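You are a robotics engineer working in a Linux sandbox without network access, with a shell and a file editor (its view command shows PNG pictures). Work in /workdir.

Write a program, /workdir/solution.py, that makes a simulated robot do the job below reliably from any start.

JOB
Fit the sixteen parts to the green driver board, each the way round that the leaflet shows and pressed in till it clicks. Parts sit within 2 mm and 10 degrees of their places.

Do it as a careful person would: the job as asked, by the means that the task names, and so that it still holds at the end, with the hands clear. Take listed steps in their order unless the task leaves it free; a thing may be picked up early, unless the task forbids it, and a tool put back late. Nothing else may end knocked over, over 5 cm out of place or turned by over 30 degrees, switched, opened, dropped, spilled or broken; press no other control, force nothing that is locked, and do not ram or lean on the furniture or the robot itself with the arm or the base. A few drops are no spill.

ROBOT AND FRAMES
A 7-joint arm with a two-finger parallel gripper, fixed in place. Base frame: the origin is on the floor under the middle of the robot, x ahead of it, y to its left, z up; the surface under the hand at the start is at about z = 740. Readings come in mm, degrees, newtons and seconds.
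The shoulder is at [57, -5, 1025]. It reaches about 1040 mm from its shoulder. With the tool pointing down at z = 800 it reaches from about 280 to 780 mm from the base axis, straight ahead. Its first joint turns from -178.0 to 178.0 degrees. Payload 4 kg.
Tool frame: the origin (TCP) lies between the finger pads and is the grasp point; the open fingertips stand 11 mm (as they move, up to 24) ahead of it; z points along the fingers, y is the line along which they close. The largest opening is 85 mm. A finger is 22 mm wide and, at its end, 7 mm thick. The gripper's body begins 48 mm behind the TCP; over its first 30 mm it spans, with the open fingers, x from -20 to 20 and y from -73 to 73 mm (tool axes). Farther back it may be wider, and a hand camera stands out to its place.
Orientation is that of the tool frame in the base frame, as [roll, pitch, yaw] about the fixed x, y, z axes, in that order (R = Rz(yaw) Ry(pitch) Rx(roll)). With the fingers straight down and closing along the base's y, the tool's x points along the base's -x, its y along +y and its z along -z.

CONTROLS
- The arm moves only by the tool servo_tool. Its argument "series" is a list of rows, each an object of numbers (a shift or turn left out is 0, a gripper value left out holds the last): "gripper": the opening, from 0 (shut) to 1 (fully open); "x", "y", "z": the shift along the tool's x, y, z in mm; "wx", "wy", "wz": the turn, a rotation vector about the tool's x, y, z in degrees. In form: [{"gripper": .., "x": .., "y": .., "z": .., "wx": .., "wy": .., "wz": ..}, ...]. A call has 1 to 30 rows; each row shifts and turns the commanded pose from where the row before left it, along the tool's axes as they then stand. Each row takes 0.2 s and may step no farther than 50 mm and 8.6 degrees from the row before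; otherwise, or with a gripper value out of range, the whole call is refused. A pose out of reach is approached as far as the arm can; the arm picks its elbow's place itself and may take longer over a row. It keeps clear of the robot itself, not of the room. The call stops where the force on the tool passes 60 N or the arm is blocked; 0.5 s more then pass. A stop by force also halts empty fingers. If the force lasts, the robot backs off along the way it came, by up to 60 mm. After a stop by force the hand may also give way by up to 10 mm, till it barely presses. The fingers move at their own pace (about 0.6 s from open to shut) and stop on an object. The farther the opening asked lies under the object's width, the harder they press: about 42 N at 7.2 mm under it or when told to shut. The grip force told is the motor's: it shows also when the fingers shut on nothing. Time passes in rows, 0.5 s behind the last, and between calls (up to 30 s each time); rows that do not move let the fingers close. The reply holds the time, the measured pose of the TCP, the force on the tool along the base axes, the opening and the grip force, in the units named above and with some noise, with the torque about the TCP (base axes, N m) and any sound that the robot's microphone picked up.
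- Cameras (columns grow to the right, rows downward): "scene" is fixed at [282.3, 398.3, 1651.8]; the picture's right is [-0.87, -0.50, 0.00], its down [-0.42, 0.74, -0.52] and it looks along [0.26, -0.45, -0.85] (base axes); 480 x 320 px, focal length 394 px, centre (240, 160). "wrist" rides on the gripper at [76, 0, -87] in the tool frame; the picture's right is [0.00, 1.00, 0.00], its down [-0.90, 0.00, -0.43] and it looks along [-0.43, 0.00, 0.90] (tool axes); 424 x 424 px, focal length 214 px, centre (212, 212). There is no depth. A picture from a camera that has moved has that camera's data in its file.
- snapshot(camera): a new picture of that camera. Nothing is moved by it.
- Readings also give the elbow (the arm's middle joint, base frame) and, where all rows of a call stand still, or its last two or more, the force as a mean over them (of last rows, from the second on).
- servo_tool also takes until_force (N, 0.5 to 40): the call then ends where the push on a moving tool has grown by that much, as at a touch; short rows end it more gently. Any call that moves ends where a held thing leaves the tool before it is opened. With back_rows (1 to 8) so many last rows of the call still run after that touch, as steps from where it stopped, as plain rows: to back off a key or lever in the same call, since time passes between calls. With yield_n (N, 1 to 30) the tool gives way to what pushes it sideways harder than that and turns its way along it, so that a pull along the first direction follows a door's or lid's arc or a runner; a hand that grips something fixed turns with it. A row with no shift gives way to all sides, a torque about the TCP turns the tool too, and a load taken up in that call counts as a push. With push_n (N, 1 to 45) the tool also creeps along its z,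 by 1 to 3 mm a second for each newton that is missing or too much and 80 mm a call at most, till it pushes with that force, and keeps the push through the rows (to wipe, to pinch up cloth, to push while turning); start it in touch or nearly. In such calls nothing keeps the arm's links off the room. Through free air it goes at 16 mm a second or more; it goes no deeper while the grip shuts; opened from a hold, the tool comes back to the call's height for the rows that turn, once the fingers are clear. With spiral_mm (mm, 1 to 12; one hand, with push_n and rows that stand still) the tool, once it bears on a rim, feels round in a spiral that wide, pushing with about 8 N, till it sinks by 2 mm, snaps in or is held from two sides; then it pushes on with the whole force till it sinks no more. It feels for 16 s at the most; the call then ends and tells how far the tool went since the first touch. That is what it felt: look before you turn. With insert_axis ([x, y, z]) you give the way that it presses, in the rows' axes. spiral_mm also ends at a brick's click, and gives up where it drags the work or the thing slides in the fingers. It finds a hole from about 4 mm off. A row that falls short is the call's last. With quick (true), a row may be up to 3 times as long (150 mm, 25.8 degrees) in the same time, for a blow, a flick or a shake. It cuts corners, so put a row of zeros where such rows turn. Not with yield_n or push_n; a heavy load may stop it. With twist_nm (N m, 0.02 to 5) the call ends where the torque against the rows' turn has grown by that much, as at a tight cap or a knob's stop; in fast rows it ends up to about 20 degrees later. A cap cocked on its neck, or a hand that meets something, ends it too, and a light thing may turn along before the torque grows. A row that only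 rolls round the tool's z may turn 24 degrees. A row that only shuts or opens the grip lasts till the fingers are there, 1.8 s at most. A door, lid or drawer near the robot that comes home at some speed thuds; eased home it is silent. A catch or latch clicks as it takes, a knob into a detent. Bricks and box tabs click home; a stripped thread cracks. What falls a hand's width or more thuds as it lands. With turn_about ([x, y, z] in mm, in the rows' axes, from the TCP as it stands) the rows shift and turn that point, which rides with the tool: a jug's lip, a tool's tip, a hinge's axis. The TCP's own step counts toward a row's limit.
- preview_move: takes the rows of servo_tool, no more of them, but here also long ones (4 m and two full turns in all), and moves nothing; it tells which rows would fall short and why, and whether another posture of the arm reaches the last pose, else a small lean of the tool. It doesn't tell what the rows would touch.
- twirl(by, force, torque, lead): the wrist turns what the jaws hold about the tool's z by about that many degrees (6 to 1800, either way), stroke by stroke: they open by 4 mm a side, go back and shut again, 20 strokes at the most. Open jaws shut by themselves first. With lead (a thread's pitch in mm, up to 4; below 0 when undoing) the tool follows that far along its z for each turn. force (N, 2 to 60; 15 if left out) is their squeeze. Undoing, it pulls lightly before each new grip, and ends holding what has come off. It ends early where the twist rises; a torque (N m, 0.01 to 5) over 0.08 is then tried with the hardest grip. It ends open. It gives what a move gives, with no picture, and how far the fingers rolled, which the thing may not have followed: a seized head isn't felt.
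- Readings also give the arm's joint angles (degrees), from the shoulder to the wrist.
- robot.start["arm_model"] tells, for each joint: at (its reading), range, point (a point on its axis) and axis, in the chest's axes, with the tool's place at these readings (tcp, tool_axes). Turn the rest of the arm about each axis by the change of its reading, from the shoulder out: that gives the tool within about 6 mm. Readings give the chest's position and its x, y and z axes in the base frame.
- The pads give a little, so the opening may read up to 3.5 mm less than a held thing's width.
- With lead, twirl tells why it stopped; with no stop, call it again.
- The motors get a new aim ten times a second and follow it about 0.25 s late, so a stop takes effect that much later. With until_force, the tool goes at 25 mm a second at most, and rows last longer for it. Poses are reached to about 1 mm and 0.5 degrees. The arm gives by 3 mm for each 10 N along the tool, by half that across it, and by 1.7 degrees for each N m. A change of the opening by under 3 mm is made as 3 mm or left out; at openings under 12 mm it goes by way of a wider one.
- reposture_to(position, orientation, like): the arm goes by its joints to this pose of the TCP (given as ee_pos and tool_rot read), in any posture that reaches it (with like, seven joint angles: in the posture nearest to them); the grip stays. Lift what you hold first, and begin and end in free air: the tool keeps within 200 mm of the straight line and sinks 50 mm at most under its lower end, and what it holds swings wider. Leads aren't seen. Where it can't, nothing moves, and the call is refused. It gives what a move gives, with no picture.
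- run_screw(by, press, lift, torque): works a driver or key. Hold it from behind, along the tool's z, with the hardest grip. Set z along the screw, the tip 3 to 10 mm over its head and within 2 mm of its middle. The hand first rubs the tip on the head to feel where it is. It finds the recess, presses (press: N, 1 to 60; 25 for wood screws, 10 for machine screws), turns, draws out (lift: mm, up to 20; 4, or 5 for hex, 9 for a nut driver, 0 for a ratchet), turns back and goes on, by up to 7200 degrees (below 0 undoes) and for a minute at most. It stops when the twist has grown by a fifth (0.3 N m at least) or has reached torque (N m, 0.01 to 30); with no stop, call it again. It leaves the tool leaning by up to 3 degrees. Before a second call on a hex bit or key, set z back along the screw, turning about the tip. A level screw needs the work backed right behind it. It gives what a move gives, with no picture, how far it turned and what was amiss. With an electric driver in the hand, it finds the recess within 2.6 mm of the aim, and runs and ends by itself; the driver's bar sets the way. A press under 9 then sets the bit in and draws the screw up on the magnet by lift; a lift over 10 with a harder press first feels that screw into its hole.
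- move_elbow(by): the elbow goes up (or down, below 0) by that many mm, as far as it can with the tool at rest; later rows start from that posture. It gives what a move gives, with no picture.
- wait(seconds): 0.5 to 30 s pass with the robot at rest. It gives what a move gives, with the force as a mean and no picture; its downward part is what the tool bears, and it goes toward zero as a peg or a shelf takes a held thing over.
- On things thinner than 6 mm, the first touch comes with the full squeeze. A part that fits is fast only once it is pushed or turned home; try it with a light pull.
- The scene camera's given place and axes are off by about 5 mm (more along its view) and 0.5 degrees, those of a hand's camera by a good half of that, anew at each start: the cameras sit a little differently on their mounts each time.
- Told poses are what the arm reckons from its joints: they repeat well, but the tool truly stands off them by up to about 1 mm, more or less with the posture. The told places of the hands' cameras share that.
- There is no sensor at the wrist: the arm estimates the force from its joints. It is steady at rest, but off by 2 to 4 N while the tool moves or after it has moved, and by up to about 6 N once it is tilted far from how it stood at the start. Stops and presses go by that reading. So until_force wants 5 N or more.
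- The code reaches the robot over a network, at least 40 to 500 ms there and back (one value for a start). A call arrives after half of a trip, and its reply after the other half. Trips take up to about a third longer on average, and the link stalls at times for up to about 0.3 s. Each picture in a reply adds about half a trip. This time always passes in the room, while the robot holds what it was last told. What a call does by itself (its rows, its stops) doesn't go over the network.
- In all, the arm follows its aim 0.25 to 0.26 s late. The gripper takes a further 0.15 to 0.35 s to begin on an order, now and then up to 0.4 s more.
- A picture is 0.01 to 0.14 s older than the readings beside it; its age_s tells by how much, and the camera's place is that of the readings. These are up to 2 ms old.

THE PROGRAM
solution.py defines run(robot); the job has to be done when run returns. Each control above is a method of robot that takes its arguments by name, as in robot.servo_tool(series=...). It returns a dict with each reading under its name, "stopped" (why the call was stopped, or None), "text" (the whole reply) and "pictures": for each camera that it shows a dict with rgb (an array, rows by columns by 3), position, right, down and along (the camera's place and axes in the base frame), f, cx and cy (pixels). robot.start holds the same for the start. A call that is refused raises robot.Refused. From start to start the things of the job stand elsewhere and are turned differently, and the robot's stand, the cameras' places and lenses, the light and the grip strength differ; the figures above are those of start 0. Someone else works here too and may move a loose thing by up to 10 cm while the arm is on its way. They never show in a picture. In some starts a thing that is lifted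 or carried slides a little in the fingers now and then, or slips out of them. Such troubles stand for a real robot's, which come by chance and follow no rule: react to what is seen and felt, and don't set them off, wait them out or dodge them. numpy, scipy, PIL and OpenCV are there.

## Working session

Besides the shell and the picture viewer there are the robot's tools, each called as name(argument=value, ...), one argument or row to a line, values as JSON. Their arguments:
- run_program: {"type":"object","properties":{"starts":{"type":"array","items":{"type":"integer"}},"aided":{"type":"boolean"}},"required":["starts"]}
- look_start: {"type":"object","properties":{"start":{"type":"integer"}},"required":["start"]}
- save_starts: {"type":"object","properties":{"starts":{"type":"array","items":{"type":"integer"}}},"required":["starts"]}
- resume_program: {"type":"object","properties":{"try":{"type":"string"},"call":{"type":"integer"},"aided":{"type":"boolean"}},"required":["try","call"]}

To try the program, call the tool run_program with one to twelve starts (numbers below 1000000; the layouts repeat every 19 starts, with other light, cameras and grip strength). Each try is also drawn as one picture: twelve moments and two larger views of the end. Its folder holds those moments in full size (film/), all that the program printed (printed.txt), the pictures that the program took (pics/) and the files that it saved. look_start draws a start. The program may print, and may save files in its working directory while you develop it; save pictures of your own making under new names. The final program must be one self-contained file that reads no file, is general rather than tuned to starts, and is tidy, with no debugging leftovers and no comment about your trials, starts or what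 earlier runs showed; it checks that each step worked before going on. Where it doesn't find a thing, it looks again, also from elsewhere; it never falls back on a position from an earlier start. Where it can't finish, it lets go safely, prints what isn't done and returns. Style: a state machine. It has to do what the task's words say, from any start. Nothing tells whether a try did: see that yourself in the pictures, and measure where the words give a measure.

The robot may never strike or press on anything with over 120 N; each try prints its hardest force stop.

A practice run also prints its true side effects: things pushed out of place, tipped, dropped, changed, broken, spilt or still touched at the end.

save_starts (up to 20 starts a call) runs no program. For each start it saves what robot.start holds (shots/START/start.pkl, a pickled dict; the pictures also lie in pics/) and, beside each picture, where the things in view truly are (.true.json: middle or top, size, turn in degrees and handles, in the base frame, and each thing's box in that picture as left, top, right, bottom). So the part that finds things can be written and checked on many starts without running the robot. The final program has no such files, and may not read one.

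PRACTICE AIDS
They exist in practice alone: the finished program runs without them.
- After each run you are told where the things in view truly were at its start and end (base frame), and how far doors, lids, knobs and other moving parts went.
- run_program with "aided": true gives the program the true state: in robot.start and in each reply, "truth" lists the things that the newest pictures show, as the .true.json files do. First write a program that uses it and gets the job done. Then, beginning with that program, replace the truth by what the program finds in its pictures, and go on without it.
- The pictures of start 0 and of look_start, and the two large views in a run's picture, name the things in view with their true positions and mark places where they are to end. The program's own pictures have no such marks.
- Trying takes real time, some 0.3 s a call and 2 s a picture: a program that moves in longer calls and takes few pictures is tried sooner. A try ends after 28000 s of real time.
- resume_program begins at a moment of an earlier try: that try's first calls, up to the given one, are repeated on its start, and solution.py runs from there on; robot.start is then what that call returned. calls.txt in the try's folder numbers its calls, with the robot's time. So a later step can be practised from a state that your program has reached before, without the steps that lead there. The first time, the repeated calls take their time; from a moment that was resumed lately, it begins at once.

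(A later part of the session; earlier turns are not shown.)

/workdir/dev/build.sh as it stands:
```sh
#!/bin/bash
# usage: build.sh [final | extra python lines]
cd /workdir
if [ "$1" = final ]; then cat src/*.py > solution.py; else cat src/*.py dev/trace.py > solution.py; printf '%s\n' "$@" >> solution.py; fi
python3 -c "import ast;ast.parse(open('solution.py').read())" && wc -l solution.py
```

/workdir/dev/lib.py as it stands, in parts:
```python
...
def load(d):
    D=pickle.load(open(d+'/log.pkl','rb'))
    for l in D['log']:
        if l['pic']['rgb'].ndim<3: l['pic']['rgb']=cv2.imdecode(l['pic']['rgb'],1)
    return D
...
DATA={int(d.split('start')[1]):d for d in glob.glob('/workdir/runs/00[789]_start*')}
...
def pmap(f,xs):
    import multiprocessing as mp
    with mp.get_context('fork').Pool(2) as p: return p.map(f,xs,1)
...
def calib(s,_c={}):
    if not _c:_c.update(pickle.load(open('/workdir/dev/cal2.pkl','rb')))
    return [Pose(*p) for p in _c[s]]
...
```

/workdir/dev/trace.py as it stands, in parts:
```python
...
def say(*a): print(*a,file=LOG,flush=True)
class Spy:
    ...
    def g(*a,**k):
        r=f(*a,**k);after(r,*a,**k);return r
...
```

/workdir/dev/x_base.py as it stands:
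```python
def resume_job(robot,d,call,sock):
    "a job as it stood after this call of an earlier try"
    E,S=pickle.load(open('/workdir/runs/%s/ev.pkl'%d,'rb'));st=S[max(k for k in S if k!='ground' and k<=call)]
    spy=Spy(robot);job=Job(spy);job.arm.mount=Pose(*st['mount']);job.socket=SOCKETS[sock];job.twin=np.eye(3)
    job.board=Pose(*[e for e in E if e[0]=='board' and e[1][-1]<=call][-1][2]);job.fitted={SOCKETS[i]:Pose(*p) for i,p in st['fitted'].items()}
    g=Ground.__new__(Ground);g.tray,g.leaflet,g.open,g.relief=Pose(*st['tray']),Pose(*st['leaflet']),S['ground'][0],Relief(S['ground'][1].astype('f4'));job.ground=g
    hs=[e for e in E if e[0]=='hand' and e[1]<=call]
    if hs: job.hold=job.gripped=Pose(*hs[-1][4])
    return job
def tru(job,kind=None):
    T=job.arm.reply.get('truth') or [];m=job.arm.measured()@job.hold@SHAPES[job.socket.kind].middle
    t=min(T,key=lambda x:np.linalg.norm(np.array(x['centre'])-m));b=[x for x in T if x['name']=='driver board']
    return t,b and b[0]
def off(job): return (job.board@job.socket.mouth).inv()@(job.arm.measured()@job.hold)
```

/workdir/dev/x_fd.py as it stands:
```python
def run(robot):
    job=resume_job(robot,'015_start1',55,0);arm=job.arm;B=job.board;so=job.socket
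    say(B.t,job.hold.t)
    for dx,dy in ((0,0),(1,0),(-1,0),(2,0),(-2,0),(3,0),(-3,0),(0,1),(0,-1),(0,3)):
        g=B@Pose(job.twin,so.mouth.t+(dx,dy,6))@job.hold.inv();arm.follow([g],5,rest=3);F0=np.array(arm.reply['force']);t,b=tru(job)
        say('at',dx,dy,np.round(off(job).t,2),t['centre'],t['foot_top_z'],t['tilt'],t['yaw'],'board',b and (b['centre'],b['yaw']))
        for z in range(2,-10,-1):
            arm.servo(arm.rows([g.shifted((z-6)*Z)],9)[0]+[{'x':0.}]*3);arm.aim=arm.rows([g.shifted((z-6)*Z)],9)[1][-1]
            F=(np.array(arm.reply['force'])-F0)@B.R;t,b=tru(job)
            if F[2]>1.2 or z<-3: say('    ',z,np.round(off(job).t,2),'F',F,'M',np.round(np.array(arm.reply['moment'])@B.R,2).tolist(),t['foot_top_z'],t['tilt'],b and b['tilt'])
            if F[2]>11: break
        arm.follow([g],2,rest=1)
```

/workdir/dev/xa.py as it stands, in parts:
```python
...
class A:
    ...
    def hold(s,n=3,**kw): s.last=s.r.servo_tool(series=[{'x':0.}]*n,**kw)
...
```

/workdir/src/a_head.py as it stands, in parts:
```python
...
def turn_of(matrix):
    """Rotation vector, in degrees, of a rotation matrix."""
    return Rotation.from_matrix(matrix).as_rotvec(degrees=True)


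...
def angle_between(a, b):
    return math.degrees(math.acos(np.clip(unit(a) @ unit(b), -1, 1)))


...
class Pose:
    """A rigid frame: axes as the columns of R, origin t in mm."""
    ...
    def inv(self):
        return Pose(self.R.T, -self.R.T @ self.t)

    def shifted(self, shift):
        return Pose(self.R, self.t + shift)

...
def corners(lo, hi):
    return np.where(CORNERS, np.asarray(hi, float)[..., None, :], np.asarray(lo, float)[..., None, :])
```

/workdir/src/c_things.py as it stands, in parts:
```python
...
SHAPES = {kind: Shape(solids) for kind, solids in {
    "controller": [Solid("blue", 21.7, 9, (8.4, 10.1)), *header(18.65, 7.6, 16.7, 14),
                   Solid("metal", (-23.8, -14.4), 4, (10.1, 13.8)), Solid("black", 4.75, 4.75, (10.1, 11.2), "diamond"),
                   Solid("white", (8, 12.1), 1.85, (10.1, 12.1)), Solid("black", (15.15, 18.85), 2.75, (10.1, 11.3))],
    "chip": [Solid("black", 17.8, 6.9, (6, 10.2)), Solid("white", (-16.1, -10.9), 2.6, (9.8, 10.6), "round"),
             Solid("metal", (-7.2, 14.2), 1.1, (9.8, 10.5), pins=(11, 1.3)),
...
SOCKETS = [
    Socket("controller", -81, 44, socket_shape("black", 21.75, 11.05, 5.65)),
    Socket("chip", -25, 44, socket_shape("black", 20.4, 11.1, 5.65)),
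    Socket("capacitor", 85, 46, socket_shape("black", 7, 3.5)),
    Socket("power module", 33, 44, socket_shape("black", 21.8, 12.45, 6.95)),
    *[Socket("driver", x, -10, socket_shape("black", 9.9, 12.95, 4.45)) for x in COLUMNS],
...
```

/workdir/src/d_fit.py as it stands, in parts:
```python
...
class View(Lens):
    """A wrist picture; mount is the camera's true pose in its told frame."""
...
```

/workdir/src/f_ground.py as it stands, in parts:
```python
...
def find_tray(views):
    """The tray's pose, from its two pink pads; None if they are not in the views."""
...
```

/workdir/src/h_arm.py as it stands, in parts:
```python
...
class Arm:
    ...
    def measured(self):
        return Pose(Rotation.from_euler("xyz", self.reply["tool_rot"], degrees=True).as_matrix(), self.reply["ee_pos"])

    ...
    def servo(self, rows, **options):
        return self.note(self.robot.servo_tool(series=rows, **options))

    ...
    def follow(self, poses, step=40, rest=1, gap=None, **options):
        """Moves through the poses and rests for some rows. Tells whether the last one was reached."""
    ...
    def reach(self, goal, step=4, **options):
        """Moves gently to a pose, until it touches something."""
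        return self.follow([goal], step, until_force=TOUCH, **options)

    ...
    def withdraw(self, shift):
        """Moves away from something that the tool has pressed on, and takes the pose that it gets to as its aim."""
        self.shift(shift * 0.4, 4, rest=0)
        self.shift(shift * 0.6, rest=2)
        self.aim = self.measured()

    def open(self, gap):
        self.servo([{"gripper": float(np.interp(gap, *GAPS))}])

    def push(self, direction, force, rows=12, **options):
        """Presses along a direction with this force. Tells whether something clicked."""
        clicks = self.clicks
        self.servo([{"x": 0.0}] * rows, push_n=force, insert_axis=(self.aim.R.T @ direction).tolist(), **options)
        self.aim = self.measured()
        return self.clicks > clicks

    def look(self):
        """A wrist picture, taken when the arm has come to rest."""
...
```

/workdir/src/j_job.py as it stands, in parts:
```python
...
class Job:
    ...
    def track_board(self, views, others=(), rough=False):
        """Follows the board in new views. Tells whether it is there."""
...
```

resume_program(
  try="015_start1",
  call=55,
  aided=true,
)

```text
start 1: the program ran to its end; ended at 361 s after 117 calls; force stops 0; side effects: db controller is still touched; picture: runs/022_start1/film.png
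truly, at the start (base frame, mm): driver board middle [586.0, 146.0, 761.0], turned 100.0 degrees; controller module middle [756.0, 77.0, 756.0], turned 86.0 degrees; pulse timer chip middle [798.0, 392.0, 754.0], turned 56.0 degrees; power module middle [714.0, -23.0, 765.0], turned 88.0 degrees; capacitor middle [683.0, -79.0, 763.0], turned 26.0 degrees; motor driver middle [802.0, 225.0, 759.0], turned -34.0 degrees; terminal plug middle [572.0, 328.0, 765.0], turned 38.0 degrees; motor driver middle [686.0, 510.0, 759.0], turned -18.0 degrees; terminal plug middle [627.0, 363.0, 765.0], turned -122.0 degrees; motor driver middle [553.0, 460.0, 765.0], turned -90.0 degrees; terminal plug middle [520.0, 489.0, 759.0], turned -103.0 degrees; motor driver middle [626.0, 526.0, 750.0], turned -106.0 degrees; terminal plug middle [514.0, 419.0, 759.0], turned 117.0 degrees; relay middle [748.0, 149.0, 765.0], turned 105.0 degrees; red fuse middle [565.0, -172.0, 751.0], turned 139.0 degrees; relay middle [530.0, -143.0, 765.0], turned 129.0 degrees
truly, at the end (base frame, mm): driver board middle [587.0, 146.0, 761.0], turned 101.0 degrees; controller module middle [555.0, 55.0, 786.0], turned 101.0 degrees; pulse timer chip middle [798.0, 392.0, 754.0], turned 56.0 degrees; power module middle [714.0, -23.0, 765.0], turned 88.0 degrees; capacitor middle [682.0, -79.0, 763.0], turned 26.0 degrees; motor driver middle [802.0, 225.0, 759.0], turned -34.0 degrees; terminal plug middle [572.0, 328.0, 765.0], turned 38.0 degrees; motor driver middle [686.0, 510.0, 759.0], turned -18.0 degrees; terminal plug middle [627.0, 363.0, 765.0], turned -122.0 degrees; motor driver middle [553.0, 460.0, 765.0], turned -90.0 degrees; terminal plug middle [520.0, 489.0, 759.0],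 turned -103.0 degrees; motor driver middle [626.0, 526.0, 750.0], turned -106.0 degrees; terminal plug middle [514.0, 419.0, 759.0], turned 117.0 degrees; relay middle [748.0, 149.0, 765.0], turned 105.0 degrees; red fuse middle [566.0, -172.0, 751.0], turned 139.0 degrees; relay middle [530.0, -143.0, 765.0], turned 129.0 degrees
```

```bash
cd /workdir && cut -c1-150 runs/022_start1/x.txt
```

```text
[586.2 144.9 773.6] [-0.4 -0.  28.6]
at 0 0 [-0.8  0.6  6.4] [558.0, 55.0, 787.0] [779.0, 794.0] 1 100.0 board ([586.0, 146.0, 761.0], 100.0)
     1 [-0.3  0.1  1. ] F [-0.1 -0.9  1.5] M [0.03, 0.14, -0.05] [774.0, 789.0] 1 0
     0 [-0.1 -0.2  0.3] F [-0.1 -1.4  1.6] M [0.03, 0.13, -0.09] [773.0, 788.0] 1 0
     -1 [-0.3 -0.4 -0.4] F [-0.  -1.3  3.2] M [0.09, 0.14, -0.08] [773.0, 787.0] 1 0
     -2 [-0.  -0.2 -0.9] F [ 0.1 -1.3  4.1] M [0.16, 0.14, -0.1] [772.0, 787.0] 1 0
     -3 [-0.1 -0.2 -1.1] F [ 0.2 -1.1  5.2] M [0.17, 0.15, -0.1] [772.0, 786.0] 1 0
     -4 [-0.1 -0.2 -1.6] F [ 0.2 -0.2  7.1] M [0.15, 0.12, -0.11] [771.0, 786.0] 1 0
     -5 [-0.1 -0.2 -1.6] F [ 0.3 -0.2  7.7] M [0.18, 0.15, -0.1] [771.0, 786.0] 1 0
     -6 [-0.  -0.2 -1.7] F [0.5 0.5 9.9] M [0.18, 0.19, -0.1] [771.0, 786.0] 1 0
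     -7 [ 0.1 -0.2 -1.9] F [ 0.4  1.2 11.5] M [0.2, 0.18, -0.09] [771.0, 786.0] 1 0
at 1 0 [ 1.2 -0.4  5.9] [558.0, 57.0, 786.0] [779.0, 793.0] 1 100.0 board ([586.0, 146.0, 761.0], 100.0)
     2 [1.  0.3 2.2] F [ 1.7 -1.   1.8] M [0.32, 0.03, -0.07] [775.0, 790.0] 1 0
     1 [ 0.8 -0.1  0.9] F [1.4 0.2 1.4] M [0.14, 0.0, -0.01] [774.0, 789.0] 1 0
     0 [ 1.  -0.2  0.3] F [1.9 0.2 2.7] M [0.01, 0.07, -0.04] [773.0, 788.0] 1 0
     -1 [ 1.  -0.2 -0.1] F [1.8 1.1 3.5] M [-0.01, 0.06, -0.03] [773.0, 788.0] 1 0
     -2 [ 1.1 -0.3 -0.8] F [1.8 0.9 4.4] M [0.06, 0.06, -0.03] [772.0, 787.0] 1 0
     -3 [ 1.1 -0.3 -1.1] F [1.9 1.2 5.1] M [0.07, 0.06, -0.03] [772.0, 787.0] 1 0
     -4 [ 1.1 -0.1 -1.7] F [2.  1.8 6.9] M [0.08, 0.08, -0.03] [771.0, 786.0] 1 0
     -5 [ 1.1 -0.1 -1.7] F [2.1 2.  7.4] M [0.09, 0.08, -0.02] [771.0, 786.0] 1 0
     -6 [ 1.1 -0.2 -2. ] F [2.1 2.5 9. ] M [0.09, 0.09, -0.03] [771.0, 786.0] 1 0
     -7 [ 0.9 -0.2 -2.5] F [1.9 2.7 9.9] M [0.11, 0.05, -0.04] [770.0, 785.0] 1 0
     -8 [ 0.9 -0.2 -2.8] F [ 2.2  3.  11.1] M [0.13, 0.07, -0.02] [770.0, 785.0] 1 0
at -1 0 [-1.4 -0.1  6.2] [558.0, 54.0, 786.0] [779.0, 794.0] 1 100.0 board ([586.0, 146.0, 761.0], 100.0)
     2 [-0.5  0.   1.6] F [-1.3 -0.1  1.2] M [0.34, 0.1, -0.01] [774.0, 790.0] 1 0
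     1 [-0.6 -0.3  0.8] F [-1.8 -0.5  1.2] M [0.18, 0.08, -0.01] [774.0, 789.0] 1 0
     0 [-0.5 -0.4  0.1] F [-1.   0.9  2.6] M [0.13, 0.1, -0.02] [773.0, 788.0] 1 0
     -1 [-0.7 -0.4 -0.1] F [-1.3  1.1  3.6] M [0.16, 0.11, -0.01] [773.0, 788.0] 1 0
     -2 [-0.6 -0.5 -0.8] F [-1.3  1.7  4.9] M [0.14, 0.11, -0.0] [772.0, 787.0] 1 0
     -3 [-0.6 -0.5 -1.1] F [-1.3  2.   5.9] M [0.15, 0.09, 0.02] [772.0, 787.0] 1 0
     -4 [-0.5 -0.4 -1.2] F [-1.3  2.7  8. ] M [0.14, 0.12, 0.01] [772.0, 787.0] 1 0
     -5 [-0.5 -0.4 -1.2] F [-1.4  3.4 10.1] M [0.14, 0.13, 0.01] [772.0, 787.0] 1 0
     -6 [-0.4 -0.4 -1.4] F [-1.1  4.  12.4] M [0.16, 0.18, 0.03] [771.0, 786.0] 1 0
at 2 0 [2.  0.5 5.7] [557.0, 57.0, 786.0] [779.0, 793.0] 1 100.0 board ([586.0, 146.0, 761.0], 100.0)
     -1 [ 2.  -0.3 -0.4] F [1.  0.2 3.4] M [0.18, -0.04, -0.02] [772.0, 787.0] 1 0
     -2 [ 2.  -0.3 -0.5] F [1.1 0.1 4. ] M [0.21, -0.02, -0.02] [772.0, 787.0] 1 0
     -3 [ 2.3 -0.2 -1.2] F [0.6 0.6 5.2] M [0.24, -0.13, -0.03] [772.0, 787.0] 1 0
     -4 [ 2.3 -0.3 -1.4] F [0.6 1.3 7.6] M [0.26, -0.15, -0.02] [772.0, 786.0] 1 0
     -5 [ 2.2 -0.3 -1.4] F [0.7 1.9 9.9] M [0.28, -0.17, -0.03] [771.0, 786.0] 1 0
     -6 [ 2.2 -0.3 -1.5] F [ 0.8  2.5 11.6] M [0.27, -0.2, -0.02] [771.0, 786.0] 1 0
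at -2 0 [-1.9 -0.2  6. ] [558.0, 53.0, 786.0] [779.0, 794.0] 1 100.0 board ([586.0, 146.0, 761.0], 100.0)
     2 [-1.6  0.1  2.6] F [-1.3  0.2  1.5] M [-0.0, -0.08, -0.01] [776.0, 790.0] 1 0
     1 [-1.8 -0.   1.1] F [-2.1  1.8  1.9] M [-0.21, -0.15, 0.03] [774.0, 789.0] 1 0
     0 [-1.7  0.2  0.1] F [-1.3  0.6  2.3] M [-0.05, -0.08, 0.0] [773.0, 788.0] 1 0
     -1 [-1.4 -0.2 -0.5] F [-1.4  0.3  2.8] M [-0.04, -0.07, -0.02] [773.0, 787.0] 1 0
     -2 [-1.4 -0.2 -0.5] F [-1.3  0.7  4.7] M [-0.03, -0.04, -0.03] [773.0, 787.0] 1 0
     -3 [-1.5 -0.3 -0.6] F [-1.2  1.3  6.5] M [-0.03, -0.01, -0.04] [773.0, 787.0] 1 0
     -4 [-1.5 -0.3 -0.6] F [-0.9  1.9  8.5] M [0.0, 0.02, -0.05] [773.0, 787.0] 1 0
     -5 [-1.5 -0.4 -0.6] F [-0.9  2.8 10.4] M [-0.02, 0.04, -0.06] [773.0, 787.0] 0 0
     -6 [-1.5 -0.5 -0.7] F [-0.6  3.6 12.1] M [-0.03, 0.08, -0.08] [773.0, 787.0] 0 0
at 3 0 [ 3.1 -0.1  5.8] [557.0, 59.0, 786.0] [779.0, 793.0] 1 101.0 board ([586.0, 146.0, 761.0], 101.0)
     -2 [ 3.2 -0.3 -0.7] F [0.6 0.8 1.7] M [0.08, -0.14, -0.0] [772.0, 787.0] 1 0
     -3 [ 3.1 -0.2 -0.8] F [0.8 1.4 3.6] M [0.08, -0.15, -0.0] [772.0, 787.0] 1 0
     -4 [ 3.2 -0.2 -0.8] F [0.7 2.3 5.4] M [0.05, -0.16, 0.01] [772.0, 787.0] 1 0
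     -5 [ 3.1 -0.4 -0.8] F [0.9 2.6 7.1] M [0.1, -0.19, 0.02] [772.0, 787.0] 1 0
     -6 [ 3.1 -0.4 -0.9] F [0.7 3.5 9.3] M [0.06, -0.26, 0.04] [772.0, 787.0] 1 0
     -7 [ 3.1 -0.5 -0.9] F [ 0.6  4.  11.1] M [0.09, -0.31, 0.05] [772.0, 787.0] 1 0
at -3 0 [-2.7 -0.1  6.3] [559.0, 53.0, 787.0] [779.0, 794.0] 1 101.0 board ([586.0, 146.0, 761.0], 101.0)
     -1 [-2.9  0.2 -0.7] F [-0.7  0.4  1.9] M [-0.1, 0.03, 0.09] [773.0, 787.0] 1 0
     -2 [-2.9  0.2 -0.7] F [-0.8  0.9  2.9] M [-0.1, 0.04, 0.09] [773.0, 787.0] 1 0
     -3 [-2.9  0.2 -0.7] F [-0.6  1.5  4.9] M [-0.1, 0.06, 0.07] [773.0, 787.0] 0 0
     -4 [-2.9  0.2 -0.7] F [-0.2  2.5  6.8] M [-0.11, 0.12, 0.06] [773.0, 787.0] 0 0
     -5 [-3.   0.2 -0.7] F [-0.2  3.   8.6] M [-0.11, 0.14, 0.05] [773.0, 787.0] 0 0
     -6 [-2.9  0.1 -0.8] F [-0.1  3.6 10.5] M [-0.07, 0.17, 0.04] [773.0, 787.0] 0 0
     -7 [-3.   0.1 -0.8] F [-0.   4.2 12.6] M [-0.05, 0.2, 0.03] [773.0, 787.0] 0 0
at 0 1 [-0.3  1.1  6.2] [557.0, 55.0, 786.0] [779.0, 794.0] 1 101.0 board ([586.0, 146.0, 761.0], 101.0)
     1 [-0.4  1.   0.6] F [ 1.4 -0.3  2.2] M [0.24, -0.04, -0.02] [774.0, 788.0] 1 0
     0 [-0.  -0.5  0.4] F [ 2.2 -1.1  2.5] M [-0.07, 0.08, -0.04] [774.0, 788.0] 0 0
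     -1 [ 0.1 -0.5 -0.5] F [ 2.2 -1.6  3.5] M [-0.07, 0.21, -0.05] [773.0, 787.0] 0 0
     -2 [ 0.1 -0.5 -1. ] F [ 3.5 -1.1  4.8] M [-0.03, 0.28, -0.06] [772.0, 787.0] 0 0
     -3 [ 0.  -0.3 -1.2] F [ 3.5 -0.8  5.3] M [-0.05, 0.28, -0.06] [772.0, 787.0] 0 0
     -4 [-0.1 -0.3 -1.6] F [ 3.3 -0.3  7.4] M [-0.03, 0.23, -0.08] [772.0, 786.0] 0 0
     -5 [-0.1 -0.3 -1.7] F [ 3.4 -0.2  8. ] M [-0.02, 0.24, -0.07] [772.0, 786.0] 0 0
     -6 [-0.1 -0.5 -1.9] F [3.5 0.3 9.6] M [-0.01, 0.24, -0.09] [771.0, 786.0] 0 0
     -7 [-0.1 -0.5 -2.1] F [ 2.8  0.6 11.4] M [-0.02, 0.3, -0.08] [771.0, 785.0] 0 0
at 0 -1 [-0.5 -1.2  5.8] [559.0, 55.0, 786.0] [779.0, 793.0] 0 101.0 board ([586.0, 146.0, 761.0], 101.0)
     -1 [-0.  -0.4 -0.5] F [0.2 0.5 1.4] M [0.25, -0.05, -0.1] [773.0, 787.0] 1 0
     -2 [-0.1 -0.5 -0.7] F [-0.2  1.4  2.6] M [0.35, 0.04, -0.1] [773.0, 787.0] 1 0
     -3 [-0.3 -0.6 -0.9] F [-0.2  0.6  3.3] M [0.3, -0.02, -0.08] [772.0, 786.0] 1 0
     -4 [-0.4 -0.6 -1.4] F [-0.1  2.8  6.3] M [0.37, 0.01, -0.1] [771.0, 786.0] 1 0
     -5 [-0.4 -0.7 -1.4] F [-0.1  2.7  6. ] M [0.37, 0.01, -0.09] [771.0, 786.0] 1 0
     -6 [-0.5 -0.7 -1.4] F [0.2 3.6 8.5] M [0.36, 0.04, -0.09] [771.0, 786.0] 1 0
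     -7 [-0.4 -0.5 -1.8] F [ 0.4  2.8 10.3] M [0.35, 0.03, -0.09] [771.0, 786.0] 0 0
     -8 [-0.4 -0.6 -1.8] F [ 0.1  4.8 12.6] M [0.39, 0.05, -0.09] [771.0, 786.0] 0 0
at 0 3 [0.3 2.7 5.8] [555.0, 55.0, 786.0] [779.0, 794.0] 0 101.0 board ([586.0, 146.0, 761.0], 101.0)
     2 [0.  3.2 1.8] F [-0.2  1.6  2.6] M [0.18, -0.0, -0.0] [775.0, 790.0] 0 0
     1 [0.1 3.2 0.8] F [-0.9  1.6  3.4] M [0.21, -0.16, 0.02] [774.0, 789.0] 0 0
     0 [ 0.1  3.4 -0.1] F [-0.9  2.1  3.2] M [0.17, -0.11, 0.02] [773.0, 788.0] 0 0
     -1 [-0.   3.2 -0.6] F [-1.3  1.4  3.9] M [0.21, -0.15, 0.02] [773.0, 787.0] 0 0
     -2 [-0.   3.2 -0.6] F [-1.1  1.8  5.6] M [0.22, -0.12, 0.01] [773.0, 787.0] 0 0
     -3 [-0.1  3.  -0.7] F [-0.8  2.6  7.7] M [0.22, -0.08, -0.0] [773.0, 787.0] 0 0
     -4 [-0.   3.  -0.7] F [-0.8  3.3  9.5] M [0.22, -0.06, -0.01] [773.0, 787.0] 0 0
     -5 [-0.   2.8 -0.7] F [-0.7  4.  11.2] M [0.19, -0.05, -0.01] [773.0, 787.0] 0 0
```

```bash
cd /workdir
cat > dev/x_wig.py <<'E'
def run(robot):
    job=resume_job(robot,'015_start1',55,0);arm=job.arm;B=job.board;so=job.socket;down=-B.R[:,2]
    def track():
        v=arm.look();job.track_board([v],[(SHAPES[so.kind],v.tool@job.hold)])
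    def rep(tag):
        t,b=tru(job);o=off(job);say('    ',tag,'t%.0f'%arm.reply['t'],np.round(o.t-(.85,-.3,-.65),2),turn_of(o.R),'F',np.array(arm.reply['force'])@B.R,t['foot_top_z'],t['tilt'],t['yaw'],b and (b['centre'],b['yaw']),(arm.reply['stopped'] or '')[:60])
    for how in ('own','spiral'):
      for dx,dy in ((-1.5,0),(1.5,0),(0,1.5),(1.2,-1.2),(-2.8,.5)):
        track();g=job.board@Pose(job.twin,so.mouth.t+(dx+.85,dy-.3,4))@job.hold.inv();arm.follow([g],5,rest=3);say(how,dx,dy);rep('hover')
        arm.reach(g.shifted(-9*Z),1);rep('touch')
        if how=='spiral':
            arm.push(down,11,10,spiral_mm=2.5)
        else:
            pts=[(0,0),(0,0),(1.6,0),(1.6,0),(0,1.6),(-1.6,0),(-1.6,0),(0,-1.6),(1.2,0),(0,1.2),(-1.2,0),(0,-1.2),(.8,0),(0,.8),(-.8,0),(0,-.8),(0,0),(0,0)]
            d=np.diff(np.array([(0,0)]+pts),axis=0);rows=[dict(zip('xyz',(arm.aim.R.T@B.R@np.r_[e,0]).round(1).tolist())) for e in d]
            arm.servo(rows,push_n=8,insert_axis=(arm.aim.R.T@down).tolist());arm.aim=arm.measured()
        rep('after');track();rep('seen')
        arm.withdraw(16*Z)
E
dev/build.sh "$(cat dev/x_base.py dev/x_wig.py)"
```

```text
2186 solution.py
```

resume_program(
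  try="015_start1",
  call=55,
  aided=true,
)

```text
start 1: the program ran to its end; ended at 352 s after 79 calls; force stops 0; side effects: db controller is still touched; picture: runs/023_start1/film.png
truly, at the start (base frame, mm): driver board middle [586.0, 146.0, 761.0], turned 100.0 degrees; controller module middle [756.0, 77.0, 756.0], turned 86.0 degrees; pulse timer chip middle [798.0, 392.0, 754.0], turned 56.0 degrees; power module middle [714.0, -23.0, 765.0], turned 88.0 degrees; capacitor middle [683.0, -79.0, 763.0], turned 26.0 degrees; motor driver middle [802.0, 225.0, 759.0], turned -34.0 degrees; terminal plug middle [572.0, 328.0, 765.0], turned 38.0 degrees; motor driver middle [686.0, 510.0, 759.0], turned -18.0 degrees; terminal plug middle [627.0, 363.0, 765.0], turned -122.0 degrees; motor driver middle [553.0, 460.0, 765.0], turned -90.0 degrees; terminal plug middle [520.0, 489.0, 759.0], turned -103.0 degrees; motor driver middle [626.0, 526.0, 750.0], turned -106.0 degrees; terminal plug middle [514.0, 419.0, 759.0], turned 117.0 degrees; relay middle [748.0, 149.0, 765.0], turned 105.0 degrees; red fuse middle [565.0, -172.0, 751.0], turned 139.0 degrees; relay middle [530.0, -143.0, 765.0], turned 129.0 degrees
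truly, at the end (base frame, mm): driver board middle [583.0, 147.0, 761.0], turned 99.0 degrees; controller module middle [556.0, 53.0, 792.0], turned 97.0 degrees; pulse timer chip middle [798.0, 392.0, 754.0], turned 56.0 degrees; power module middle [714.0, -23.0, 765.0], turned 88.0 degrees; capacitor middle [682.0, -79.0, 763.0], turned 26.0 degrees; motor driver middle [802.0, 225.0, 759.0], turned -34.0 degrees; terminal plug middle [572.0, 328.0, 765.0], turned 38.0 degrees; motor driver middle [686.0, 510.0, 759.0], turned -18.0 degrees; terminal plug middle [627.0, 363.0, 765.0], turned -122.0 degrees; motor driver middle [553.0, 460.0, 765.0], turned -90.0 degrees; terminal plug middle [520.0, 489.0, 759.0], turned -103.0 degrees; motor driver middle [626.0, 526.0, 750.0], turned -106.0 degrees; terminal plug middle [514.0, 419.0, 759.0], turned 117.0 degrees; relay middle [748.0, 149.0, 765.0], turned 105.0 degrees; red fuse middle [565.0, -172.0, 751.0], turned 139.0 degrees; relay middle [530.0, -143.0, 765.0], turned 129.0 degrees
```

```bash
cd /workdir && grep -v "#" runs/023_start1/x.txt | cut -c1-200
```

```text
own -1.5 0
     hover t144 [-1.8  0.4  5.1] [-0.   0.3 -0.1] F [ 0.1 -1.   2.1] [777.0, 792.0] 1 100.0 ([586.0, 146.0, 761.0], 100.0) 
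     touch t147 [-1.7 -0.1  0.2] [-0.   0.2 -0.1] F [ 2.2 -2.6  2.7] [772.0, 787.0] 1 100.0 ([586.0, 146.0, 761.0], 100.0) stopped in row 10: the force on the tool changed by as much 
     after t152 [-1.3 -0.2 -0.5] [-0.1  0.3 -0.1] F [ 1.6 -0.3  8.3] [772.0, 786.0] 1 100.0 ([586.0, 146.0, 761.0], 100.0) 
     seen t152 [-1.2  0.1 -0.4] [-0.2  0.5 -0.4] F [ 1.6 -0.3  8.3] [772.0, 786.0] 1 100.0 ([586.0, 146.0, 761.0], 100.0) 
own 1.5 0
     hover t160 [ 0.9 -0.5  4.9] [ 0.  -0.   0.2] F [ 0.2  0.3 -0.1] [776.0, 791.0] 1 101.0 ([586.0, 146.0, 761.0], 100.0) 
     touch t162 [ 1.4 -0.8  2.7] [-0.1 -0.   0.2] F [-0.  -0.6  0.6] [774.0, 789.0] 1 101.0 ([586.0, 146.0, 761.0], 100.0) stopped in row 6: the force on the tool changed by as much a
     after t167 [ 0.8  0.2 -0.4] [ 0.1 -0.1  0.1] F [-1.7  2.8  8.1] [771.0, 786.0] 1 101.0 ([586.0, 146.0, 761.0], 101.0) 
     seen t167 [ 0.8  0.1 -0.5] [ 0.2 -0.2  0.1] F [-1.7  2.8  8.1] [771.0, 786.0] 1 101.0 ([586.0, 146.0, 761.0], 101.0) 
own 0 1.5
     hover t175 [0.2 1.6 4.4] [-0.4 -0.4 -0.3] F [-1.6 -3.  -0.5] [776.0, 791.0] 1 100.0 ([586.0, 146.0, 761.0], 101.0) 
     touch t178 [ 0.1  0.4 -0.6] [-0.5 -0.1 -0.3] F [-1.1 -1.  -0.2] [771.0, 786.0] 1 100.0 ([586.0, 146.0, 761.0], 101.0) stopped in row 10: the force on the tool changed by as much 
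     after t182 [-0.1  0.1 -2. ] [-0.4 -0.2 -0.3] F [-0.2  3.1  6.7] [770.0, 785.0] 1 100.0 ([586.0, 146.0, 761.0], 101.0) 
     seen t182 [ 0.3  0.1 -2. ] [-0.4 -0.1 -0.3] F [-0.2  3.1  6.7] [770.0, 785.0] 1 100.0 ([586.0, 146.0, 761.0], 101.0) 
own 1.2 -1.2
     hover t190 [ 1.7 -1.2  5.1] [-0.1 -0.   0. ] F [-1.2 -1.6  1.2] [777.0, 792.0] 1 101.0 ([586.0, 146.0, 761.0], 101.0) 
     touch t193 [ 1.3 -1.1 -0.1] [-0.1 -0.   0. ] F [-1.8 -0.4  1.4] [772.0, 787.0] 1 101.0 ([586.0, 146.0, 761.0], 101.0) stopped in row 10: the force on the tool changed by as much 
     after t198 [ 1.2 -1.2 -0.3] [-0.2  0.1 -0.1] F [-0.9  1.3  6.3] [772.0, 787.0] 1 101.0 ([586.0, 146.0, 761.0], 101.0) 
     seen t198 [ 1.2 -1.  -0.4] [-0.4  0.  -0.1] F [-0.9  1.3  6.3] [772.0, 787.0] 1 101.0 ([586.0, 146.0, 761.0], 101.0) 
own -2.8 0.5
     hover t206 [-2.2 -0.4  5. ] [0.  0.2 0.2] F [-1.1 -2.2  0.1] [776.0, 791.0] 1 101.0 ([586.0, 146.0, 761.0], 101.0) 
     touch t209 [-2.4  0.2  0.8] [0.1 0.2 0.1] F [-1.4 -0.6  0.3] [772.0, 787.0] 1 101.0 ([586.0, 146.0, 761.0], 101.0) stopped in row 9: the force on the tool changed by as much a
     after t213 [-1.7 -0.9 -0.1] [-0.3  0.1 -0. ] F [ 0.2 -0.4  6.3] [772.0, 786.0] 1 101.0 ([586.0, 146.0, 761.0], 101.0) 
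     seen t213 [-1.2 -0.9 -0.4] [-0.6 -0.1 -0.2] F [ 0.2 -0.4  6.3] [772.0, 786.0] 1 101.0 ([586.0, 146.0, 761.0], 101.0) 
spiral -1.5 0
     hover t222 [-1.2  0.2  4.7] [-0.1 -0.3  0. ] F [-0.5 -1.7  1.9] [777.0, 792.0] 1 101.0 ([586.0, 146.0, 761.0], 101.0) 
     touch t224 [-1.2 -0.  -0.4] [ 0.4 -0.1  0. ] F [ 0.6 -0.5  2.5] [772.0, 787.0] 1 101.0 ([586.0, 146.0, 761.0], 101.0) stopped in row 9: the force on the tool changed by as much a
     after t242 [-0.5 -0.2 -4. ] [ 0.1  0.4 -0.4] F [-4.1  0.5  8.9] [768.0, 782.0] 1 100.0 ([586.0, 146.0, 761.0], 101.0) 
     seen t242 [-0.4  0.1 -4. ] [-0.   1.  -0.4] F [-4.1  0.5  8.9] [768.0, 782.0] 1 100.0 ([586.0, 146.0, 761.0], 101.0) 
   board 1 [-1.3  0.9 -1. ] [-0.5 -0.2 -0.6] mis0.14
spiral 1.5 0
     hover t250 [1.5 0.1 4.8] [ 0.1  0.  -0.1] F [-0.6 -0.6  0.6] [776.0, 791.0] 1 100.0 ([585.0, 146.0, 761.0], 100.0) 
     touch t253 [ 1.1  0.1 -0.1] [ 0.1  0.  -0.1] F [-1.8 -2.   0. ] [772.0, 787.0] 1 100.0 ([585.0, 146.0, 761.0], 100.0) stopped in row 8: the force on the tool changed by as much a
     after t263 [-0.4  0.4 -2.3] [-1.9  0.5 -0.3] F [-0.  -1.7  1.2] [769.0, 784.0] 1 100.0 ([585.0, 146.0, 761.0], 100.0) stopped in row 10: it sank and bears again, or is held from 
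   board 1 [-0.1 -0.2  2.4] [1.3 0.3 0.1] mis0.10
     seen t263 [-0.3  0.3 -2.9] [-1.9  1.8 -0.4] F [-0.  -1.7  1.2] [769.0, 784.0] 1 100.0 ([585.0, 146.0, 761.0], 100.0) stopped in row 10: it sank and bears again, or is held from 
   board 1 [ 0.1  0.2 -2.2] [-1.3 -0.3 -0.1] mis0.13
spiral 0 1.5
     hover t269 [0.4 1.9 4.2] [ 0.2 -0.1  0.1] F [-0.5 -0.2  0.5] [776.0, 791.0] 1 100.0 ([585.0, 146.0, 761.0], 100.0) 
     touch t272 [ 0.1  0.1 -0.4] [-0.1 -0.1  0.1] F [ 0.8 -0.1  2.1] [772.0, 786.0] 1 100.0 ([585.0, 146.0, 761.0], 100.0) stopped in row 9: the force on the tool changed by as much a
     after t290 [ 0.1  0.4 -3. ] [-0.8  0.5 -0.7] F [-8.9 -3.9  8.3] [769.0, 783.0] 0 99.0 ([585.0, 146.0, 761.0], 100.0) 
   board 1 [-0.6 -0.4  2.1] [1.1 0.5 0.2] mis0.10
     seen t290 [ 0.4 -0.  -3.8] [-1.1  1.7 -0.9] F [-8.9 -3.9  8.3] [769.0, 783.0] 0 99.0 ([585.0, 146.0, 761.0], 100.0) 
   board 1 [ 1.1  0.7 -1.8] [-1.9 -2.7 -2.1] mis0.27
spiral 1.2 -1.2
     hover t298 [ 1.  -0.7  5.2] [0.3 0.  0.2] F [-0.5 -0.6  0.3] [777.0, 792.0] 2 98.0 ([583.0, 147.0, 761.0], 99.0) 
     touch t300 [ 0.8 -0.9  0.5] [0.3 0.  0.2] F [-1.  -0.   3.1] [773.0, 788.0] 2 98.0 ([583.0, 147.0, 761.0], 99.0) stopped in row 8: the force on the tool changed by as much a
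     after t318 [ 0.3  1.6 -3. ] [-0.2  0.3  0.4] F [-3.1  1.5 10.8] [769.0, 784.0] 2 99.0 ([583.0, 147.0, 761.0], 99.0) 
   board 1 [-0.8 -0.3  3.5] [ 2.6 -0.9 -0.5] mis0.11
     seen t318 [-0.2  0.2 -2.2] [1.1 2.8 1. ] F [-3.1  1.5 10.8] [769.0, 784.0] 2 99.0 ([583.0, 147.0, 761.0], 99.0) 
   board 1 [ 0.9  0.7 -6.5] [-3.5 -1.6 -0.7] mis0.29
spiral -2.8 0.5
     hover t326 [-2.7 -0.3  4.9] [ 0.2 -0.3  0.2] F [ 0.1 -0.5  0.8] [773.0, 790.0] 4 97.0 ([583.0, 147.0, 761.0], 99.0) 
     touch t329 [-3.1  0.1  2.7] [ 0.1 -0.3  0.2] F [ 1.4 -2.1  0.7] [771.0, 787.0] 4 97.0 ([583.0, 147.0, 761.0], 99.0) stopped in row 8: the force on the tool changed by as much a
     after t346 [-2.1 -0.   1.6] [ 0.9 -0.3 -0.9] F [4.1 3.9 6.8] [770.0, 786.0] 3 97.0 ([583.0, 147.0, 761.0], 99.0) 
   board 1 [-1.7 -1.   4.6] [1.9 1.9 0.9] mis0.09
     seen t346 [-0.7 -0.5 -1.2] [-0.7  1.8 -1.7] F [4.1 3.9 6.8] [770.0, 786.0] 3 97.0 ([583.0, 147.0, 761.0], 99.0) 
```

```bash
cd /workdir && cat > dev/v2.py <<'E'
exec(open('dev/lib.py').read())
def f(s):
    D=load(DATA[s]);b,m=calib(s);vs=[View(l['pic'],l['gap'],m) for l in D['log'] if l['tag']=='survey'];T=find_tray(vs)
    L=T.inv()@b;edge=-150
    c=edge-(L@corners((-124,-80,-24),(126,80,-24)))[:,0];so=np.array([edge-(L@k.mouth.t)[0] for k in SOCKETS])
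    return '%2d tray x%.0f yaw%.0f | centre inside %3.0f overhang %3.0f tip %.0f deg boardtilt %.1f| beyond %s'%(s%19,T.t[0],turn_of(T.R)[2],L.t[0]-edge,c.max(),np.degrees(np.arcsin(min(9/max(c.max(),1),1))),angle_between(b.R[:,2],Z),{i:int(x) for i,x in enumerate(so) if x>-3})
print('\n'.join(pmap(f,sorted(DATA))))
E
python3 dev/v2.py
```

```text
 0 tray x660 yaw-1 | centre inside   5 overhang 126 tip 4 deg boardtilt 0.3| beyond {0: 73, 1: 45, 3: 15, 4: 30, 5: 10}
 1 tray x654 yaw-0 | centre inside  82 overhang  20 tip 27 deg boardtilt 0.1| beyond {}
 2 tray x655 yaw0 | centre inside  -0 overhang 126 tip 4 deg boardtilt 4.0| beyond {0: 3, 1: 28, 2: 79, 3: 54, 7: 5, 12: 55, 13: 42, 14: 20}
 3 tray x655 yaw-0 | centre inside 139 overhang -10 tip 90 deg boardtilt 0.2| beyond {}
 4 tray x653 yaw-0 | centre inside  33 overhang 102 tip 5 deg boardtilt 0.9| beyond {0: 53, 1: -1, 4: 52, 5: 13, 8: 45, 9: 6}
 5 tray x653 yaw-0 | centre inside  -9 overhang 154 tip 3 deg boardtilt 2.8| beyond {2: 71, 3: 23, 6: 4, 7: 41, 10: 20, 11: 57, 12: 92, 13: 66, 14: 90, 15: 104}
 6 tray x654 yaw-0 | centre inside  60 overhang  83 tip 6 deg boardtilt 0.8| beyond {0: 30, 4: 20, 8: 5}
 7 tray x655 yaw0 | centre inside  85 overhang  61 tip 9 deg boardtilt 0.1| beyond {0: 7}
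 8 tray x654 yaw0 | centre inside  93 overhang  33 tip 16 deg boardtilt 0.6| beyond {12: 1}
 9 tray x654 yaw-0 | centre inside 115 overhang  25 tip 21 deg boardtilt 0.2| beyond {}
10 tray x654 yaw0 | centre inside  83 overhang  58 tip 9 deg boardtilt 0.6| beyond {12: 5, 14: 0, 15: 8}
11 tray x654 yaw0 | centre inside  86 overhang  -5 tip 90 deg boardtilt 0.0| beyond {}
12 tray x654 yaw-0 | centre inside  18 overhang 102 tip 5 deg boardtilt 0.2| beyond {0: 52, 1: 31, 3: 10, 4: 5}
13 tray x655 yaw-0 | centre inside  74 overhang  67 tip 8 deg boardtilt 1.0| beyond {4: 14, 8: 26}
14 tray x704 yaw0 | centre inside  26 overhang 113 tip 5 deg boardtilt 1.0| beyond {2: 48, 3: -1, 7: 6, 11: 15, 12: 64, 13: 37, 14: 57, 15: 64}
15 tray x704 yaw-0 | centre inside  32 overhang  97 tip 5 deg boardtilt 0.8| beyond {2: 51, 3: 0, 7: 0, 11: 1, 12: 62, 13: 34, 14: 49, 15: 51}
16 tray x654 yaw-0 | centre inside  21 overhang 127 tip 4 deg boardtilt 1.5| beyond {2: 75, 3: 29, 7: 0, 12: 68, 13: 44, 14: 40, 15: 22}
17 tray x704 yaw-0 | centre inside  11 overhang 113 tip 5 deg boardtilt 1.0| beyond {0: 69, 1: 13, 4: 78, 5: 38, 6: -1, 8: 78, 9: 38, 10: -1}
18 tray x655 yaw-0 | centre inside   1 overhang 129 tip 4 deg boardtilt 1.1| beyond {2: 80, 3: 28, 7: 30, 11: 33, 12: 92, 13: 64, 14: 80, 15: 82}
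```

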